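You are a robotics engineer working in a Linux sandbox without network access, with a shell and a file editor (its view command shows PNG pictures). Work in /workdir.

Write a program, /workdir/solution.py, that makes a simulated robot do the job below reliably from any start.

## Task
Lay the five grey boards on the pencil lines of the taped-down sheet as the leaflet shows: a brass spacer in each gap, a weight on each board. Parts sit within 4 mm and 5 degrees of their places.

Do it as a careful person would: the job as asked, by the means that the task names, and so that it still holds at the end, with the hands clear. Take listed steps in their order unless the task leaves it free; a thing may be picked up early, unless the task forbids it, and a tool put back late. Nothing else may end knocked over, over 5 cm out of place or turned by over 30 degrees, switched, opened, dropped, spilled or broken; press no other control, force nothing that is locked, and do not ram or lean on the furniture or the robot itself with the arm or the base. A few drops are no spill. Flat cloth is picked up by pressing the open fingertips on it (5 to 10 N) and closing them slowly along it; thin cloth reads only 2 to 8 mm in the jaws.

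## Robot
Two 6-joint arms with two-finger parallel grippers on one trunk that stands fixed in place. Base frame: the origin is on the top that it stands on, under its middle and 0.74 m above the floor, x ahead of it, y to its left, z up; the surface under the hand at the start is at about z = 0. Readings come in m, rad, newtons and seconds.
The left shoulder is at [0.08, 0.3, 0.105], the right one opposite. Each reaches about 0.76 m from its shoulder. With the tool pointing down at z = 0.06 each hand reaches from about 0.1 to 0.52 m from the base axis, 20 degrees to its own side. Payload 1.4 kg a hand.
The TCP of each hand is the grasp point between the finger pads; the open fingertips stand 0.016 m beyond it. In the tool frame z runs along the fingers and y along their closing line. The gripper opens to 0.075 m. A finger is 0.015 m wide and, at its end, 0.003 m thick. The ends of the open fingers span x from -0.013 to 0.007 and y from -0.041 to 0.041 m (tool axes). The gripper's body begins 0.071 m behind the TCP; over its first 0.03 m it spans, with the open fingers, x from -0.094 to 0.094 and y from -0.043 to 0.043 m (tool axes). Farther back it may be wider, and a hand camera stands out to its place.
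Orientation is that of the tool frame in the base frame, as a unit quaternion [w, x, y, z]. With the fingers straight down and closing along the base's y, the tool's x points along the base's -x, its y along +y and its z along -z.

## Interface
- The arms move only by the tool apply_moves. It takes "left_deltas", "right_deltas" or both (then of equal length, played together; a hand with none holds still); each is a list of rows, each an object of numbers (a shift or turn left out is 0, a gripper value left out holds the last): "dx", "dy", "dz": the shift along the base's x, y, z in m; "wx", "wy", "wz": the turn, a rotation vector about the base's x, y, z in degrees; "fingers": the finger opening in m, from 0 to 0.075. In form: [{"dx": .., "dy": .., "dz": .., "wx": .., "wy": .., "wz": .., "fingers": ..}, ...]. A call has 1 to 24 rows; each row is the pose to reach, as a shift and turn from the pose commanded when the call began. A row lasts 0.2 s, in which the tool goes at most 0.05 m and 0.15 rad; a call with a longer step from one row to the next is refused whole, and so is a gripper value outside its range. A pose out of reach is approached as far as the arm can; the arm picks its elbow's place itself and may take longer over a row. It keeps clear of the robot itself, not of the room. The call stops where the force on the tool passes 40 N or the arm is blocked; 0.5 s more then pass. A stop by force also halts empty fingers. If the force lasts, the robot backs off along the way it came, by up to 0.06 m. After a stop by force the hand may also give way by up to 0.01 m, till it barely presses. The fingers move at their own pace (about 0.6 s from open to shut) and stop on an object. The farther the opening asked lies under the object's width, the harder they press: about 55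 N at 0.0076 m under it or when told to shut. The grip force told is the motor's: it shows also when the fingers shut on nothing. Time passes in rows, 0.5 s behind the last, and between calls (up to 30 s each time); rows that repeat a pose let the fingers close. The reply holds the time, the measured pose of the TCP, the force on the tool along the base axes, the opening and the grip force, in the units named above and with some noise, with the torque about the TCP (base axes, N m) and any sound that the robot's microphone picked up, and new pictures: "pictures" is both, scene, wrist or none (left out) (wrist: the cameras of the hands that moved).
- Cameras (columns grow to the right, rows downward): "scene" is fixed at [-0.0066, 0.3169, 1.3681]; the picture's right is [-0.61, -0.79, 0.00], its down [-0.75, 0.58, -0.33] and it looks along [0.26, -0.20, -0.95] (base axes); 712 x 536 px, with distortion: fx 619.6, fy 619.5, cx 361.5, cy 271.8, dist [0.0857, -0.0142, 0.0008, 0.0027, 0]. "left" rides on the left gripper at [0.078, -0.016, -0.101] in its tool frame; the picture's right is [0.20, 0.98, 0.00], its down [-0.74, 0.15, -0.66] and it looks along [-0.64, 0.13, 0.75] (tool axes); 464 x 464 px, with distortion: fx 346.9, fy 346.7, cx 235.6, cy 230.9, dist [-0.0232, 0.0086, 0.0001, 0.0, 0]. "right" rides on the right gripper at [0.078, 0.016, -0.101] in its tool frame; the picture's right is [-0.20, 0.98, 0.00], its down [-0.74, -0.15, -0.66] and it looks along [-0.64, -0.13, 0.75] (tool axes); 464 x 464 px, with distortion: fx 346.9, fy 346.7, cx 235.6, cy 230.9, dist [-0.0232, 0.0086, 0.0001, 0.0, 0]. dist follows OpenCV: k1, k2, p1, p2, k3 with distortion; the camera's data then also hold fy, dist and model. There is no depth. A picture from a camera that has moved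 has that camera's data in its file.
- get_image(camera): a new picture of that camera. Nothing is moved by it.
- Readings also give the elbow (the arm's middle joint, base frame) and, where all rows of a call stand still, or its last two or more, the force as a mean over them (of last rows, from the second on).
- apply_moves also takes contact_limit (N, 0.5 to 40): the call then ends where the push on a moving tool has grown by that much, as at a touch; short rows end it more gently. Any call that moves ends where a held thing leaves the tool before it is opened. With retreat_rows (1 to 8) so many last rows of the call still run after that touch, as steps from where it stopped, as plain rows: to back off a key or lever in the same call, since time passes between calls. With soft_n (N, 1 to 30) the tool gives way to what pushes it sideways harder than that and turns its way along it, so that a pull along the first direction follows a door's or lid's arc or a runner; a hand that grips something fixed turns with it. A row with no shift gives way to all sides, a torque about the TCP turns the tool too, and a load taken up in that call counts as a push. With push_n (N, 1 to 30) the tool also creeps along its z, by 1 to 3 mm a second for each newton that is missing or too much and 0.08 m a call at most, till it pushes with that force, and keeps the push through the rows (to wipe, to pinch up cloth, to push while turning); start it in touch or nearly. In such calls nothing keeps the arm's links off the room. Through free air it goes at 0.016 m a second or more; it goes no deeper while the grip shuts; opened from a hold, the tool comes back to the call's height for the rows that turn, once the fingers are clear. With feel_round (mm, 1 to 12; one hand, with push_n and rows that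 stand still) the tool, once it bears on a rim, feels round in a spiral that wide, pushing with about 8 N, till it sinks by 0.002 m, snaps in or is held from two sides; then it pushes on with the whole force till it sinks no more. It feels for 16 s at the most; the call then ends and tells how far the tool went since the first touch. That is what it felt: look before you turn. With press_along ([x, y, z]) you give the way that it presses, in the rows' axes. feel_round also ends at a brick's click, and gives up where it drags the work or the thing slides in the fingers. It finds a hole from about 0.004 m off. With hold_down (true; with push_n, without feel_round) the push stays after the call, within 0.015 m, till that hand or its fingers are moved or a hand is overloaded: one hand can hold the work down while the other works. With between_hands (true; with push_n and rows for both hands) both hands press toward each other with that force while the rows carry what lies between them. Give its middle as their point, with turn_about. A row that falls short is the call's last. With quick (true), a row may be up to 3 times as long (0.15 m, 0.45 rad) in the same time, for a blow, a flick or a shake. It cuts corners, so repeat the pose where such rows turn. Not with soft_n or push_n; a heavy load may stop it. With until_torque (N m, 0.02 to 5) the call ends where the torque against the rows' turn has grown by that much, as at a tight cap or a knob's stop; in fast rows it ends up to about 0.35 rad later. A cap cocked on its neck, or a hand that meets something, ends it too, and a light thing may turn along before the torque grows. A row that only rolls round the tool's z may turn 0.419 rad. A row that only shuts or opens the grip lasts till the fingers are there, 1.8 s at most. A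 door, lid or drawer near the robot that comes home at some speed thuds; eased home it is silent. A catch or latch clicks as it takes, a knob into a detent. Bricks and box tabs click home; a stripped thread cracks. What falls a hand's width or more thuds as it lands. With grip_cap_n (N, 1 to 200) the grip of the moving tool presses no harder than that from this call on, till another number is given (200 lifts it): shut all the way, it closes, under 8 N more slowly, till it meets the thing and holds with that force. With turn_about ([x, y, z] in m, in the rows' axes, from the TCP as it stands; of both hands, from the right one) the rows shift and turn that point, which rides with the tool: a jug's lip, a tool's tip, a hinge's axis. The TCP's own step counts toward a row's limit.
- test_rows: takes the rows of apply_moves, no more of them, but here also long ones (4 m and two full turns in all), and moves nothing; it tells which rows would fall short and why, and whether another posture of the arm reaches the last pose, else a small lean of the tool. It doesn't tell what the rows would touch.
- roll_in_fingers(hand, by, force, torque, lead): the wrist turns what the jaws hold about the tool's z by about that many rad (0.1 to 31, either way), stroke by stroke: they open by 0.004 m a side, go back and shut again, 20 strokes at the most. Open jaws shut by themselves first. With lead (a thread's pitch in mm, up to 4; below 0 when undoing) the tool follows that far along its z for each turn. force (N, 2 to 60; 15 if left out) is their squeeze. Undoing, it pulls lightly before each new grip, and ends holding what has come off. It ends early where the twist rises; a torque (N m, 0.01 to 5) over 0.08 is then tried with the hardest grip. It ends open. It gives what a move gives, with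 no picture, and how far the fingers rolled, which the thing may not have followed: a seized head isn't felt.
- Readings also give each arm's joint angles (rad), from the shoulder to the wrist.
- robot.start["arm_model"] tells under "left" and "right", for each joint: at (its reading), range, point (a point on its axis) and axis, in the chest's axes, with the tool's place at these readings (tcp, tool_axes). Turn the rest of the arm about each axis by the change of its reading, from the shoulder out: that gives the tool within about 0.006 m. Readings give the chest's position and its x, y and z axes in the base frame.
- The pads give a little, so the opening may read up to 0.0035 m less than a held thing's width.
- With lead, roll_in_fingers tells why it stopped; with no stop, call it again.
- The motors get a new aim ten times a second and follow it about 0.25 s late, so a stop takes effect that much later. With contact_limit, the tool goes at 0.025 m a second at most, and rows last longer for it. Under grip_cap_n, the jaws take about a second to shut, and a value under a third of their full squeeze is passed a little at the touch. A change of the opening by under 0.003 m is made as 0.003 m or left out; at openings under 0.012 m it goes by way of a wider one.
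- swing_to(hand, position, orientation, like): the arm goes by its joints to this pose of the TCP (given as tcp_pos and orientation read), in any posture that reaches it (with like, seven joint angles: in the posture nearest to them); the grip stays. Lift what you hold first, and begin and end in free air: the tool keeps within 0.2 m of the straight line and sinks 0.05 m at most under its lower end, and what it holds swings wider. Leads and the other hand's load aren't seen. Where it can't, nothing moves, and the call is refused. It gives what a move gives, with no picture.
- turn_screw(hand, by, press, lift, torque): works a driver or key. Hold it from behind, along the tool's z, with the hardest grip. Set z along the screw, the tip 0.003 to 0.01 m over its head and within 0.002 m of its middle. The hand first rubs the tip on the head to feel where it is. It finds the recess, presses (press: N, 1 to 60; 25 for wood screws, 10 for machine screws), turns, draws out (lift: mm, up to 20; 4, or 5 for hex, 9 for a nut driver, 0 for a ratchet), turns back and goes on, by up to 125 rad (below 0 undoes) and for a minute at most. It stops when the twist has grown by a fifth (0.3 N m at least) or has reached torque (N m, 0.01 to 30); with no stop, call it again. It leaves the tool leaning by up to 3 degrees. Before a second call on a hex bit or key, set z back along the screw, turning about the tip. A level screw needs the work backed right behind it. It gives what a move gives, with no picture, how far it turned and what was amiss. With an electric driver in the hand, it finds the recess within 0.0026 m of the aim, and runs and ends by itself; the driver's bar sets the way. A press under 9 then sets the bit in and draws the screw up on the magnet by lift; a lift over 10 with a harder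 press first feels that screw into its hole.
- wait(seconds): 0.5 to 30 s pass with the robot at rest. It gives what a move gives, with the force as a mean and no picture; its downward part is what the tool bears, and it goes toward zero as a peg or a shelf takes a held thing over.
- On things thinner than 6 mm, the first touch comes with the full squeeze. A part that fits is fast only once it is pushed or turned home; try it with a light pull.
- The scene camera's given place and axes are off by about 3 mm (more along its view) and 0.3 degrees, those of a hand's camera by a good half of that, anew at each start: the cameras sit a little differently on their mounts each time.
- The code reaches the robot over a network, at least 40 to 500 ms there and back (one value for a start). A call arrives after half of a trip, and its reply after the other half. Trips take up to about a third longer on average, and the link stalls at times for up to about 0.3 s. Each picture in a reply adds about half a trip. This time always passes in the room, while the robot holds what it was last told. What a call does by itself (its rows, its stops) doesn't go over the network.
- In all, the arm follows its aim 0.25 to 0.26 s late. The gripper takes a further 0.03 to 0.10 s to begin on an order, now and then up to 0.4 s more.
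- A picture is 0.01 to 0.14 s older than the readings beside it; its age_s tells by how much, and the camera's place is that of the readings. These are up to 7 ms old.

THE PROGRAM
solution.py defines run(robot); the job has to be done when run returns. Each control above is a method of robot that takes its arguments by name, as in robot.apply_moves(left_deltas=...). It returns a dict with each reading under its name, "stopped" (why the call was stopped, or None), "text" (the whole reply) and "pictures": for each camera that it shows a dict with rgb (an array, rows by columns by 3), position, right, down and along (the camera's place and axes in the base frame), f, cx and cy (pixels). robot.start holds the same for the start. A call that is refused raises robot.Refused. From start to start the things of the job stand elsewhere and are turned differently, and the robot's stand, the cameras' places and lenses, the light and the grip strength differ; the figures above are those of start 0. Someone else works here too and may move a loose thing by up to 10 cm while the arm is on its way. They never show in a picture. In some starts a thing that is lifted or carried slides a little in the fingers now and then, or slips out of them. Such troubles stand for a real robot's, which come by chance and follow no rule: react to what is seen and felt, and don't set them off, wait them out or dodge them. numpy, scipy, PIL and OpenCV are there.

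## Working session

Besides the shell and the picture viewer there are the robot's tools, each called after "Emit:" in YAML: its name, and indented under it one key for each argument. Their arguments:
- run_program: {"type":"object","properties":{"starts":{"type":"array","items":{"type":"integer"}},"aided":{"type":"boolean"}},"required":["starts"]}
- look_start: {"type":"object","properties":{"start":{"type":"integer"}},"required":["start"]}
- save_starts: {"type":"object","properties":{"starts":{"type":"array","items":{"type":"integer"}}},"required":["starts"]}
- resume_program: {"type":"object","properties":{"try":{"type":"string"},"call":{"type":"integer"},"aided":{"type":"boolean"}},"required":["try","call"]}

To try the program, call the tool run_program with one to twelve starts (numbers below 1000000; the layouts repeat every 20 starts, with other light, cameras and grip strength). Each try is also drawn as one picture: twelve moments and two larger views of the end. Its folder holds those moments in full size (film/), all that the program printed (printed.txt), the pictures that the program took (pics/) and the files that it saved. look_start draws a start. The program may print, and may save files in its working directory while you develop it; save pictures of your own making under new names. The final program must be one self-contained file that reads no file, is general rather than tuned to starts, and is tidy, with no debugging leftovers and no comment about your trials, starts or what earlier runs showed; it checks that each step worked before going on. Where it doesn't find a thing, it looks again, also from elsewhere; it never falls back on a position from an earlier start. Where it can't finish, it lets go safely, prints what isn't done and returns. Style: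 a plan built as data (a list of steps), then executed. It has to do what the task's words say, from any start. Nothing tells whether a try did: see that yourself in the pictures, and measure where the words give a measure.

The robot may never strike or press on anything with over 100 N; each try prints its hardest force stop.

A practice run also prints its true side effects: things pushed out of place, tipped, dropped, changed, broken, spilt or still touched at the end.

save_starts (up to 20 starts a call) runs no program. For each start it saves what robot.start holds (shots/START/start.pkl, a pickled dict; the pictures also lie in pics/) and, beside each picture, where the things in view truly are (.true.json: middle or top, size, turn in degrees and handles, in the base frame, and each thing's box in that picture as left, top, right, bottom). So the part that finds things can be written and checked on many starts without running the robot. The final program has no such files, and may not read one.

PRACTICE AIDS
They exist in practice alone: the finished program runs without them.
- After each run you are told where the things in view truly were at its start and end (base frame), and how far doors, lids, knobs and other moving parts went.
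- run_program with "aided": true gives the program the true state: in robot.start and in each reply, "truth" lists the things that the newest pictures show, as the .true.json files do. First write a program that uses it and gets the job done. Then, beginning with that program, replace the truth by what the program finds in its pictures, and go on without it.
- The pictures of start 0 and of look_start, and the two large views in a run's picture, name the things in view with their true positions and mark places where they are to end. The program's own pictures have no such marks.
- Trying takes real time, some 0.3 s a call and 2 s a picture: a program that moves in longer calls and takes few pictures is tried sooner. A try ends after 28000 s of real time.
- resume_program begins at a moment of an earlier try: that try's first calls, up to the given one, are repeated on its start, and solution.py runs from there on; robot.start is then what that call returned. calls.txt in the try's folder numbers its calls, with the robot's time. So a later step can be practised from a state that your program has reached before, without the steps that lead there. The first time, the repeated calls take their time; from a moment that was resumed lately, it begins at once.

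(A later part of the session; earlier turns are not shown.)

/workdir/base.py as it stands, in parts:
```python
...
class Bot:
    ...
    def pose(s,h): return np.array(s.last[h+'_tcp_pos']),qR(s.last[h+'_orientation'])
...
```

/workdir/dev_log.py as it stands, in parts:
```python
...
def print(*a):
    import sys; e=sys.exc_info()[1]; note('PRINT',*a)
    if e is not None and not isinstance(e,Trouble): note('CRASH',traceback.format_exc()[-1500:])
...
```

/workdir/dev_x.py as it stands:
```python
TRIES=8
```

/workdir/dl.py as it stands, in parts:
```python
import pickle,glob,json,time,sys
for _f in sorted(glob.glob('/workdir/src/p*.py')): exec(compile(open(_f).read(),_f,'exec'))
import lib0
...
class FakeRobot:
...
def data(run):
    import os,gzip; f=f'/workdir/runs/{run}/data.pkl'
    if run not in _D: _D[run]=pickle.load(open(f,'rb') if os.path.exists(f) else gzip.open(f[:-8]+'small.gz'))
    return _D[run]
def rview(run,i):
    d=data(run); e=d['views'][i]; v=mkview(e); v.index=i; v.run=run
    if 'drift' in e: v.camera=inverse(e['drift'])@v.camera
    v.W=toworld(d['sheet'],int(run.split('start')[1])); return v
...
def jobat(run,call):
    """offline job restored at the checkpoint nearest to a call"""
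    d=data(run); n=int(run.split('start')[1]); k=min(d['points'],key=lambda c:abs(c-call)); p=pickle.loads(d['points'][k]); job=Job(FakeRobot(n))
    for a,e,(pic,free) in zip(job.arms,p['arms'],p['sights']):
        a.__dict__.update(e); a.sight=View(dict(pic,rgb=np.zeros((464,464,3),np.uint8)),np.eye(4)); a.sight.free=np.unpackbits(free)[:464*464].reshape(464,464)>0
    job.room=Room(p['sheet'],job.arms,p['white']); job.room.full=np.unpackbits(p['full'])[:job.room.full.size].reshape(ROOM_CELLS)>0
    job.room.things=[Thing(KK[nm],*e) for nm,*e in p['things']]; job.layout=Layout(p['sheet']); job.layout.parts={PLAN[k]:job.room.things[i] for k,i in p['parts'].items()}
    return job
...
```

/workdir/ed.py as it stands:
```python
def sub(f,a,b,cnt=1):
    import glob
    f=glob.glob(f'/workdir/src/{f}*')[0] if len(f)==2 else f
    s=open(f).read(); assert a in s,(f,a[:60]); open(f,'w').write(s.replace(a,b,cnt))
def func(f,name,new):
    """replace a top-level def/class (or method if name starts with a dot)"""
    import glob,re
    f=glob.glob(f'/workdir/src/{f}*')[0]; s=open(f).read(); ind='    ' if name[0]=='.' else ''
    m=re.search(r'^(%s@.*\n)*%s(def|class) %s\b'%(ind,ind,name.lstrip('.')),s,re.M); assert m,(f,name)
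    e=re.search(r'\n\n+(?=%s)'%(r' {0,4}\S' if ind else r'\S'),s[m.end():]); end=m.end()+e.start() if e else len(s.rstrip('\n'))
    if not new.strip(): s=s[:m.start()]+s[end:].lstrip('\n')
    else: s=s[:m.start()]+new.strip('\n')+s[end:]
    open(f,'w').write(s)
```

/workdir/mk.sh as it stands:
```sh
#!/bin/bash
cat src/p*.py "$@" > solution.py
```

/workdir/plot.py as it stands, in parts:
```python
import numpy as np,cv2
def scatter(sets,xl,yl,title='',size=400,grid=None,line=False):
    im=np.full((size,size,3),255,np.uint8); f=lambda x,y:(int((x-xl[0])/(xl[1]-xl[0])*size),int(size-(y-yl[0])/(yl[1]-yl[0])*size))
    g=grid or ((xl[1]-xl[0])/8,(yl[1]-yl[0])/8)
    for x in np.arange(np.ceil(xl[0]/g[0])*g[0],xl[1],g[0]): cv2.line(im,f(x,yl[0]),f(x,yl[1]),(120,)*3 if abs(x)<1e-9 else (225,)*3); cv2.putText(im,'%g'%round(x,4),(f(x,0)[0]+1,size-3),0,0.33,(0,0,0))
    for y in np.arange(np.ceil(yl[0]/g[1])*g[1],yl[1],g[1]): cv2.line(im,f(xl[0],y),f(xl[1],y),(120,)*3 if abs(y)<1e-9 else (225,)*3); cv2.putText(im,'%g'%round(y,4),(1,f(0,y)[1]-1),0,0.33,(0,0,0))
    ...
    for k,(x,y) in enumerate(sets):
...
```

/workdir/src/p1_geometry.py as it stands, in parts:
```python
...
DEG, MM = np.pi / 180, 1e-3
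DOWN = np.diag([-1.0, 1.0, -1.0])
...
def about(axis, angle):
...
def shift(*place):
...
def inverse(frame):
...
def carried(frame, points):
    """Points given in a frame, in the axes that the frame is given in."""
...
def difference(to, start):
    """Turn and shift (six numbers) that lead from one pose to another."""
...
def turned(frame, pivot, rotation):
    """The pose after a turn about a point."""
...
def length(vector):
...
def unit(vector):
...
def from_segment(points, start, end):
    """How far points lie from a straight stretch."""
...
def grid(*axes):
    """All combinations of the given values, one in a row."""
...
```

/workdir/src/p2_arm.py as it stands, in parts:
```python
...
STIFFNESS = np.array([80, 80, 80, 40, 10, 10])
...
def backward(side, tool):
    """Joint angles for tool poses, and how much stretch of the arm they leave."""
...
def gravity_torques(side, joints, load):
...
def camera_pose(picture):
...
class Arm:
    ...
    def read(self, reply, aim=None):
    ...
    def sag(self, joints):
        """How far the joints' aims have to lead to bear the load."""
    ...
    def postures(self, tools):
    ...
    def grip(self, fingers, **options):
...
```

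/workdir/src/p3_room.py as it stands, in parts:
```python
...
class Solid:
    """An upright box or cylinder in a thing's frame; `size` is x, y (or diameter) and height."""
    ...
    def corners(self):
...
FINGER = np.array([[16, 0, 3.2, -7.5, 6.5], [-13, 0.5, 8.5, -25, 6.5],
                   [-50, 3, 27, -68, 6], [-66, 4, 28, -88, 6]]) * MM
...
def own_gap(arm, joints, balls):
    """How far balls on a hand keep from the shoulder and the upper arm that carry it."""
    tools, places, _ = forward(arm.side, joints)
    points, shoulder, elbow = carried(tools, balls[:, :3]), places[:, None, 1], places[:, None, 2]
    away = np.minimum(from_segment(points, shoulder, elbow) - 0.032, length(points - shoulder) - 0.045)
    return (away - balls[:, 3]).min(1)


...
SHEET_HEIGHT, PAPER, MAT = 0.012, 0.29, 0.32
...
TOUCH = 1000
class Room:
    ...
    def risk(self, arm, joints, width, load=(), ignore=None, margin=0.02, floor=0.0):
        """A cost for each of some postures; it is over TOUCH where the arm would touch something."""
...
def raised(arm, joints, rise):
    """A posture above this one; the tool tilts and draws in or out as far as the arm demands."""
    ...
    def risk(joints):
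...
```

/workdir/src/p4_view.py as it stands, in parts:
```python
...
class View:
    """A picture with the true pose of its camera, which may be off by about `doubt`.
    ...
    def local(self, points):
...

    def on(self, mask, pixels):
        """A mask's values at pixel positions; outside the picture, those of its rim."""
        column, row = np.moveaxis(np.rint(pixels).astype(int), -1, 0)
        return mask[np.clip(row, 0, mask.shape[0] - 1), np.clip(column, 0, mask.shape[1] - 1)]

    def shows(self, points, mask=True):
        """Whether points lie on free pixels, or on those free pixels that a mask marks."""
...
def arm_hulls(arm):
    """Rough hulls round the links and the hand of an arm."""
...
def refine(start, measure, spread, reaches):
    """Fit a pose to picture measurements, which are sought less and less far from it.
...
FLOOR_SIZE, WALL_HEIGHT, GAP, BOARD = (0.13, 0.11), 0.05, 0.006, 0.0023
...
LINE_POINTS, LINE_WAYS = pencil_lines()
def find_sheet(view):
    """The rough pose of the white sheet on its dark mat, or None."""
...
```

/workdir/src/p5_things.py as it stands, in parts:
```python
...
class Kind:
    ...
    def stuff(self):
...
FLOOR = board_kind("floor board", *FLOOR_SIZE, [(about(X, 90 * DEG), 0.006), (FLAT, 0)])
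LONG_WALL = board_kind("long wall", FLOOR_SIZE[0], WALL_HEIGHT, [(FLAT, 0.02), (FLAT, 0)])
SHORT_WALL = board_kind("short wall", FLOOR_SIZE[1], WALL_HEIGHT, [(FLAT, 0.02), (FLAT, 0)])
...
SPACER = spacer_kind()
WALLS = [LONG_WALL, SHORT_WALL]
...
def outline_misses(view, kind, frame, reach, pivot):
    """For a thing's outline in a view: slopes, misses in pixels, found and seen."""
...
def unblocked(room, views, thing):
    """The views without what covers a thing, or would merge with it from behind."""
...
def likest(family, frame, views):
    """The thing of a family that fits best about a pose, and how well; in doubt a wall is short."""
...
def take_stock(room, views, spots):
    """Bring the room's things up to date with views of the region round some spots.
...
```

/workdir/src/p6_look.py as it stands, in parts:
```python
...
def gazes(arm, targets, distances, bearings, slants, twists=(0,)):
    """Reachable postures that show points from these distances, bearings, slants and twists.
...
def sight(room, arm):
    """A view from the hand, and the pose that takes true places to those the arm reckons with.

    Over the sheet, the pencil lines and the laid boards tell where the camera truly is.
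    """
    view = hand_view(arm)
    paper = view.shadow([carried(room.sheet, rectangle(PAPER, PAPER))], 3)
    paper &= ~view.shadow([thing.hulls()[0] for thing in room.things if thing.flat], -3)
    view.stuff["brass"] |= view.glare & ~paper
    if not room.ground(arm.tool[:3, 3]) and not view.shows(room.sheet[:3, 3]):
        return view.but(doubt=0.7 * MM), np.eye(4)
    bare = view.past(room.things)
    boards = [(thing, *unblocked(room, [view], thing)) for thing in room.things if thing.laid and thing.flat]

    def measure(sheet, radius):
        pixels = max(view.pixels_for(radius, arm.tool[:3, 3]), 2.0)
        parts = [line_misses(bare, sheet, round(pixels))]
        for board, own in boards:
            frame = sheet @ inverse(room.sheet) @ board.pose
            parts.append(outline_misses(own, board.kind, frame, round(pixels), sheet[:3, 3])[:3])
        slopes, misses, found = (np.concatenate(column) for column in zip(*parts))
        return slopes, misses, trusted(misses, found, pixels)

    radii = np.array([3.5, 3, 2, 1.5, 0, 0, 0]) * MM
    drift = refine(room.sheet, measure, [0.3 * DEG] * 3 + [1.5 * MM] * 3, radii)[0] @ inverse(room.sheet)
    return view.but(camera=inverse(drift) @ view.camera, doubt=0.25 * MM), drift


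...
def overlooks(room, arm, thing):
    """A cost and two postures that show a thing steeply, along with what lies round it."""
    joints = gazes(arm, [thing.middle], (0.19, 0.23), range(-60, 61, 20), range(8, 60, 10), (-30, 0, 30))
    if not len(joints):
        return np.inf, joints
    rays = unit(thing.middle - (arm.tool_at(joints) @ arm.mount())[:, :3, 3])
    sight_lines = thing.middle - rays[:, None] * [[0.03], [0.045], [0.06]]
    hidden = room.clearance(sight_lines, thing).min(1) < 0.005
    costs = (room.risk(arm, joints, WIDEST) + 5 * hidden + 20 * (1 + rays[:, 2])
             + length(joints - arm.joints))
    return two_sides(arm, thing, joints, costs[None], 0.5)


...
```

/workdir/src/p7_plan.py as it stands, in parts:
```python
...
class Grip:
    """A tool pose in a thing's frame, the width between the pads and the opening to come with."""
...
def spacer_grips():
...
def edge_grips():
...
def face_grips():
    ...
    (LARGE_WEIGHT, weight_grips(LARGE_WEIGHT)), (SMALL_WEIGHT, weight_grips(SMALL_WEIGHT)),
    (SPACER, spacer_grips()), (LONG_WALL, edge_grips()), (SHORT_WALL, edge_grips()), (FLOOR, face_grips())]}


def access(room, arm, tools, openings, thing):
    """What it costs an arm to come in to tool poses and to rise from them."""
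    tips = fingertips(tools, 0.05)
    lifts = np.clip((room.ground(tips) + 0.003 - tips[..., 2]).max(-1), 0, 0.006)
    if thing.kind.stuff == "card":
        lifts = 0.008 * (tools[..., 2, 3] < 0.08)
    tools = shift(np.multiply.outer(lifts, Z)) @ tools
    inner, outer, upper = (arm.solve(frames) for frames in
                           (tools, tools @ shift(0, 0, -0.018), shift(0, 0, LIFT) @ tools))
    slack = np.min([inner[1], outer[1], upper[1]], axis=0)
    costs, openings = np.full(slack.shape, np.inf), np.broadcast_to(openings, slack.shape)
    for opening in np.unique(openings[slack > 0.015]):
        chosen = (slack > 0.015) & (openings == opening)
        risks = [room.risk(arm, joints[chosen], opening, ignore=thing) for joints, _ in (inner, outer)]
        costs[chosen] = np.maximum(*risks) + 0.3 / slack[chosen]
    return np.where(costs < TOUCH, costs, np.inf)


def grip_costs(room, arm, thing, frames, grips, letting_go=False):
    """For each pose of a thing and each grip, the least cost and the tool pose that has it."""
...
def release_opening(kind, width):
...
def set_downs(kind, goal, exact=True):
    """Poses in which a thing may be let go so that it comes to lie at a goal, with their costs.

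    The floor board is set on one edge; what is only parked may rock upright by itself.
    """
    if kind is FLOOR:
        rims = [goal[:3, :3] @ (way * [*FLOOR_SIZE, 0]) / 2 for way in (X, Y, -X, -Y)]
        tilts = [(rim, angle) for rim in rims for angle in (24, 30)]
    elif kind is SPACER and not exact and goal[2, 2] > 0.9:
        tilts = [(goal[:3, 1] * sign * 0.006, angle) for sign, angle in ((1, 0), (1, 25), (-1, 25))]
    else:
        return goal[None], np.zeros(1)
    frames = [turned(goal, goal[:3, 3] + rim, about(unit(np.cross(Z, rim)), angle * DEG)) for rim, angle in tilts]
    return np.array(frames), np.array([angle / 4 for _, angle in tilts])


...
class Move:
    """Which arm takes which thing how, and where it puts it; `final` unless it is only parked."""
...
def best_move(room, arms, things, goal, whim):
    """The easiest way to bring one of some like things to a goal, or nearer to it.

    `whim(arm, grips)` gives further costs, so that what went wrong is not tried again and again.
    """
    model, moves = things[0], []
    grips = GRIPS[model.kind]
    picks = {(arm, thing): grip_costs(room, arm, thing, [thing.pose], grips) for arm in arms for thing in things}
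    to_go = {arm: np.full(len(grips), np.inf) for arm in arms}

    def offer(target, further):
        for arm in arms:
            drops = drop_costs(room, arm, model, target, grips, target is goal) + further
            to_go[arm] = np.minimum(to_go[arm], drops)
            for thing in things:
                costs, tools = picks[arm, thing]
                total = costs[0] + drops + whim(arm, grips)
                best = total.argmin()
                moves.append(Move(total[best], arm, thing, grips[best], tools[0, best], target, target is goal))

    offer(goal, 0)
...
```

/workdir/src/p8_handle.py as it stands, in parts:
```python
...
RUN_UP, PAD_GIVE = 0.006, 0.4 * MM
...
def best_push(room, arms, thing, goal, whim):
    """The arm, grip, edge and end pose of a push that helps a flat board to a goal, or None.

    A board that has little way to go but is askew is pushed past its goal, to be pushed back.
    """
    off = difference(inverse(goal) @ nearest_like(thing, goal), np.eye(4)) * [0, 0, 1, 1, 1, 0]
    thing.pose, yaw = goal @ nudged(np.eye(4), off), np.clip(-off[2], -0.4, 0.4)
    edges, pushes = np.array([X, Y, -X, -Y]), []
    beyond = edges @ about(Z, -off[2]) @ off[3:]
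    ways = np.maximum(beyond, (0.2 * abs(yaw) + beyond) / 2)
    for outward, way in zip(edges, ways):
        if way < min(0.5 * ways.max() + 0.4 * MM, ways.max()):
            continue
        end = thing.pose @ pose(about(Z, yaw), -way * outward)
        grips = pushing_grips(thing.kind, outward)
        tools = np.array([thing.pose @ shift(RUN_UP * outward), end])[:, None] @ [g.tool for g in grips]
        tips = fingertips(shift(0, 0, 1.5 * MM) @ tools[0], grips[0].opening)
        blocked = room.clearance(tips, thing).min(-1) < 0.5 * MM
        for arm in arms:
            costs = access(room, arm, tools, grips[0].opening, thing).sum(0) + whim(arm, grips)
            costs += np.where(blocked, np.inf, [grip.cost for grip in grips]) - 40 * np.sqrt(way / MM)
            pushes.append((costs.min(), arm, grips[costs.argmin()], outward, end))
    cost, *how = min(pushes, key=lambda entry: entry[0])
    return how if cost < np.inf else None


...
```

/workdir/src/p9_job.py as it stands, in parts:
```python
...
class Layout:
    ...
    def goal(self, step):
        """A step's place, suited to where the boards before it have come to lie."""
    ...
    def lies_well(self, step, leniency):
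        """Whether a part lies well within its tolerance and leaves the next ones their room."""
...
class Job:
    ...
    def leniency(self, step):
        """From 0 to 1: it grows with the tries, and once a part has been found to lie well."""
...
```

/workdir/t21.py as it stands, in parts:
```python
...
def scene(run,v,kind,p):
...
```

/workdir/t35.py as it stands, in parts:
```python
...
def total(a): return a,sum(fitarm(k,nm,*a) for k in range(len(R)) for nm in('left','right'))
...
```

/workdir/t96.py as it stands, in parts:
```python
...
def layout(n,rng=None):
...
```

```bash
cd /workdir && cat > e1.py <<'EOF'
import glob
E={
('p2',107):'''        self.white = self.sight = None  # the paper's colour in its pictures, and their free field''',
('p2',226):'''        empty, laden = (gravity_torques(self.side, joints, load) for load in (0, self.load))''',
('p2',227):'''        return (empty - laden) / STIFFNESS + self.trim''',
('p2',249):'''        sizes = np.interp(rows - len(path), [-rest - 2, -2, -1], [shake, 0.5, 0])''',
('p2',259):'''                lack = self.postures(tool) - self.joints
                self.trim = np.clip(self.trim + 0.6 * lack, -0.03, 0.03)''',
('p3',22):'''        size = np.array(self.size) - 2 * self.bevel
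        return Solid(size, self.bottom + self.bevel, self.round).corners''',
('p3',34):'''# Balls round the rest of the left hand, which the right one mirrors: tool x, y, z and radius.''',
('p3',43):'''    outer = width / 2 + FINGER[0, 2]
    return carried(tool, grid(FINGER[0, 3:], [-outer, outer], FINGER[0, :1]))''',
('p3',69):'''    away = np.minimum(from_segment(points, shoulder, elbow) - 0.032,
                      length(points - shoulder) - 0.045)''',
('p3',113):'''        local = carried(inverse(self.sheet), points)
        return SHEET_HEIGHT * (np.abs(local[..., :2]).max(-1) < MAT / 2)''',
('p3',152):'''        """A cost for each of some postures; it is over TOUCH where the arm would touch."""''',
('p3',162):'''        berths = radii + np.where(depths < -0.15, 0.075, 0.05)
        other_gap = (from_segment(points, *other_arm) - berths).min(1)''',
('p3',212):'''            cost = excess + risks.mean() + 10 * level + 5 * len(detour)
            options.append((cost, corners[1:][steps > 0]))''',
('p3',232):'''    tool = pose(outward @ about(Y, -25 * DEG) @ DOWN, outward @ [0.2, 0, 0.23])
    return backward(arm.side, tool)[0]''',
('p4',249):'''    reaches = (20, 12, 8, 5, 4, 3, 2, 2, 1.5)
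    tries = [refine(guess, roughly, spread, reaches)[0] for guess in guesses]''',
('p4',252):'''    matched = (found & (np.abs(misses) < 0.5)).sum()
    in_sight = view.shows(carried(sheet, LINE_POINTS)).sum()''',
('p5',87):'''    """Whether a thing is known by one face alone: lying boards are, as their rims are dim."""''',
('p5',122):'''    """How far out along the normals a stuff ends, whether it does, and where that can be seen."""''',
('p5',176):'''            misses = outline_misses(view, thing.kind, moved @ body, round(pixels), moved[:3, 3])
            yield pixels, *misses''',
('p5',219):'''    views.sort(key=lambda view: -view.shows(core).mean() / length(view.place - thing.middle))''',
('p5',220):'''    return [view for view in views[:count] if view.shows(core).mean() > 0.4]''',
('p5',314):'''        elif borne < 0.5 or (thing.kind in WALLS
                             and likest(WALLS, frame, near)[0].kind is not thing.kind):''',
('p5',329):'''    parts = view.stuff["wood"] | view.stuff["brass"] | view.stuff["iron"]
    parts = ndimage.binary_dilation(parts, iterations=3)''',
('p6',13):'''    choices = grid(range(len(targets)), distances, bearings, slants, twists)
    index, distance, bearing, slant, twist = choices.T''',
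('p6',62):'''    bearings = (-45, -20, 5, 30) + chance.uniform(0, 15, 4)
    joints = gazes(arm, targets, distances, bearings, (18, 32, 46, 58))''',
('p6',102):'''    """Look for things of some kinds.

    With growing thoroughness: where the scene camera shows their like (0), also where it does
    not show the table (1), or all over (2).
    """''',
('p6',113):'''    stuffs = np.any([scene.stuff[kind.stuff] for kind in kinds], axis=0)
    likely = scene.shows(patches, stuffs).mean(1) > 0.08''',
('p6',132):'''    boards = [(thing, *unblocked(room, [view], thing))
              for thing in room.things if thing.laid and thing.flat]''',
('p6',144):'''    sheet = refine(room.sheet, measure, [0.3 * DEG] * 3 + [1.5 * MM] * 3, radii)[0]
    drift = sheet @ inverse(room.sheet)''',
('p6',173):'''    joints = gazes(arm, [thing.middle], (0.19, 0.23), range(-60, 61, 20), range(8, 60, 10),
                   (-30, 0, 30))''',
('p7',20):'''    ahead = rotation[:, 2]
    return pose(rotation, point + ahead * (lowest - point[2] - tips.min()) / ahead[2])''',
('p7',61):'''    ways = grid(np.linspace(-0.048, 0.048, 5), range(-50, 51, 10), (-7, -4, 0, 4, 7))
    return [Grip(pose(about(Z, lean * DEG) @ about(X, (90 + askew) * DEG),
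                      [along, FLOOR_SIZE[1] / 2 - 0.003, 0]),''',
('p7',63):'''            for along, lean, askew in ways]''',
('p7',92):'''    (SPACER, spacer_grips()), (LONG_WALL, edge_grips()), (SHORT_WALL, edge_grips()),
    (FLOOR, face_grips())]}''',
('p7',108):'''        risks = [room.risk(arm, joints[chosen], opening, ignore=thing)
                 for joints, _ in (inner, outer)]''',
('p7',115):'''    frames = np.asarray(frames)[:, None] @ thing.kind.symmetries
    tools = frames[:, :, None] @ [grip.tool for grip in grips]''',
('p7',117):'''        openings = [release_opening(thing.kind, grip.width) for grip in grips]
        costs = access(room, arm, tools, openings, thing)''',
('p7',141):'''    frames = [turned(goal, goal[:3, 3] + rim, about(unit(np.cross(Z, rim)), angle * DEG))
              for rim, angle in tilts]''',
('p7',153):'''    corners = shift(grid([-0.108, 0.108], [-0.105, 0.105], [0]))
    spots = corners[:, None] @ pose(about(Z, np.array(yaws) * DEG))''',
('p7',181):'''    picks = {(arm, thing): grip_costs(room, arm, thing, [thing.pose], grips)
             for arm in arms for thing in things}''',
('p7',192):'''                moves.append(Move(total[best], arm, thing, grips[best], tools[0, best],
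                                  target, target is goal))''',
('p8',93):'''    nearness = 1 / (1 + 20 * length(goal[:3, 3] - thing.middle))
    costs += 2 * nearness * length(difference(tools, arm.tool)[..., :3])''',
('p8',179):'''        ends = np.array([thing.pose @ shift(RUN_UP * outward), end])
        tools = ends[:, None] @ [grip.tool for grip in grips]''',
('p8',184):'''            costs += np.where(blocked, np.inf, [grip.cost for grip in grips])
            costs -= 40 * np.sqrt(way / MM)''',
}
for f in sorted(glob.glob('src/p*.py')):
    L=open(f).read().split('\n')
    for (p,n),s in E.items():
        if f[4:6]==p:
            if len(L[n-1])<=100: print('short:',L[n-1])
            L[n-1]=s
    open(f,'w').write('\n'.join(L))
EOF
python e1.py; python - <<'EOF'
from ed import *
sub('p4','''    def on(self, mask, pixels):''','''    @staticmethod
    def on(mask, pixels):''')
EOF
awk 'length>100{print FILENAME":"FNR":"$0}' src/*.py; OMP_NUM_THREADS=1 python t96.py 9 12 2; cat > t97.py <<'EOF'
# smoke test of vision + planning on a recorded run
from dl import *
run=sys.argv[1]; d=data(run); c=max(d['points']); job=jobat(run,c); room=job.room; wh=lambda a,g:np.zeros(len(g))
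V=[rview(run,i) for i,e in enumerate(d['views']) if e['call']>c and e['tag']=='look_round']; spots=carried(room.sheet,grid(*[np.arange(-4,5)*.027]*2,[-.012]))
take_stock(room,V,spots); print(len(V),len(room.things),sum(t.laid for t in room.things))
for st,th in list(job.layout.parts.items())[::4]:
    print(st,[round(overlooks(room,a,th)[0]) if overlooks(room,a,th)[0]<1e9 else None for a in job.arms],job.layout.lies_well(st,job.leniency(st)), bool(best_push(room,job.arms,th,job.layout.goal(st),wh)) if th.flat else '')
a=job.arms[0]; print(np.degrees(raised(a,a.joints,.04)),a.sag(a.joints),len(arm_hulls(a)))
p=FakeRobot(0).start['pictures']['scene']; print(find_sheet(View(p,camera_pose(p)))[:3,3])
EOF
OMP_NUM_THREADS=1 python t97.py 028_start149
```

```text
short:         return torques / STIFFNESS + self.trim
short:     return [views[i] for i in np.argsort(-worth)[:count] if views[i].shows(core).mean() > 0.4]
9  fboR22 lweR2 lwaL11 lwaL11 swaL12 swaL11 sspR4 sspR5 sspR4 sspR37 sweL2 sweL2 sweR1 swe- 11s
11  fboR10 lweL2 lwaL11 lwaL13 swaL11 swaL11 sspL3 sspL3 sspL5 sspR17L2 sweL1 sweL1 sweL3 sweR12 25s
5 14 14
lay floor board (middle) [9, 9] True True
lay short wall (far) [6, 5] True True
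lay spacer (right) [3, 0] True 
lay small weight (right) [3, 1] True 
[-74.47 -24.16  90.46  82.34  90.34   0.1 ] [-0.  0.  0. -0.  0. -0.] 11
[0.37 0.06 0.01]
```

```bash
cd /workdir && echo "TRIES=10" > dev_x.py && ./mk.sh dev_log.py dev_x.py && python -c "import solution"
```

```text
(no output)
```

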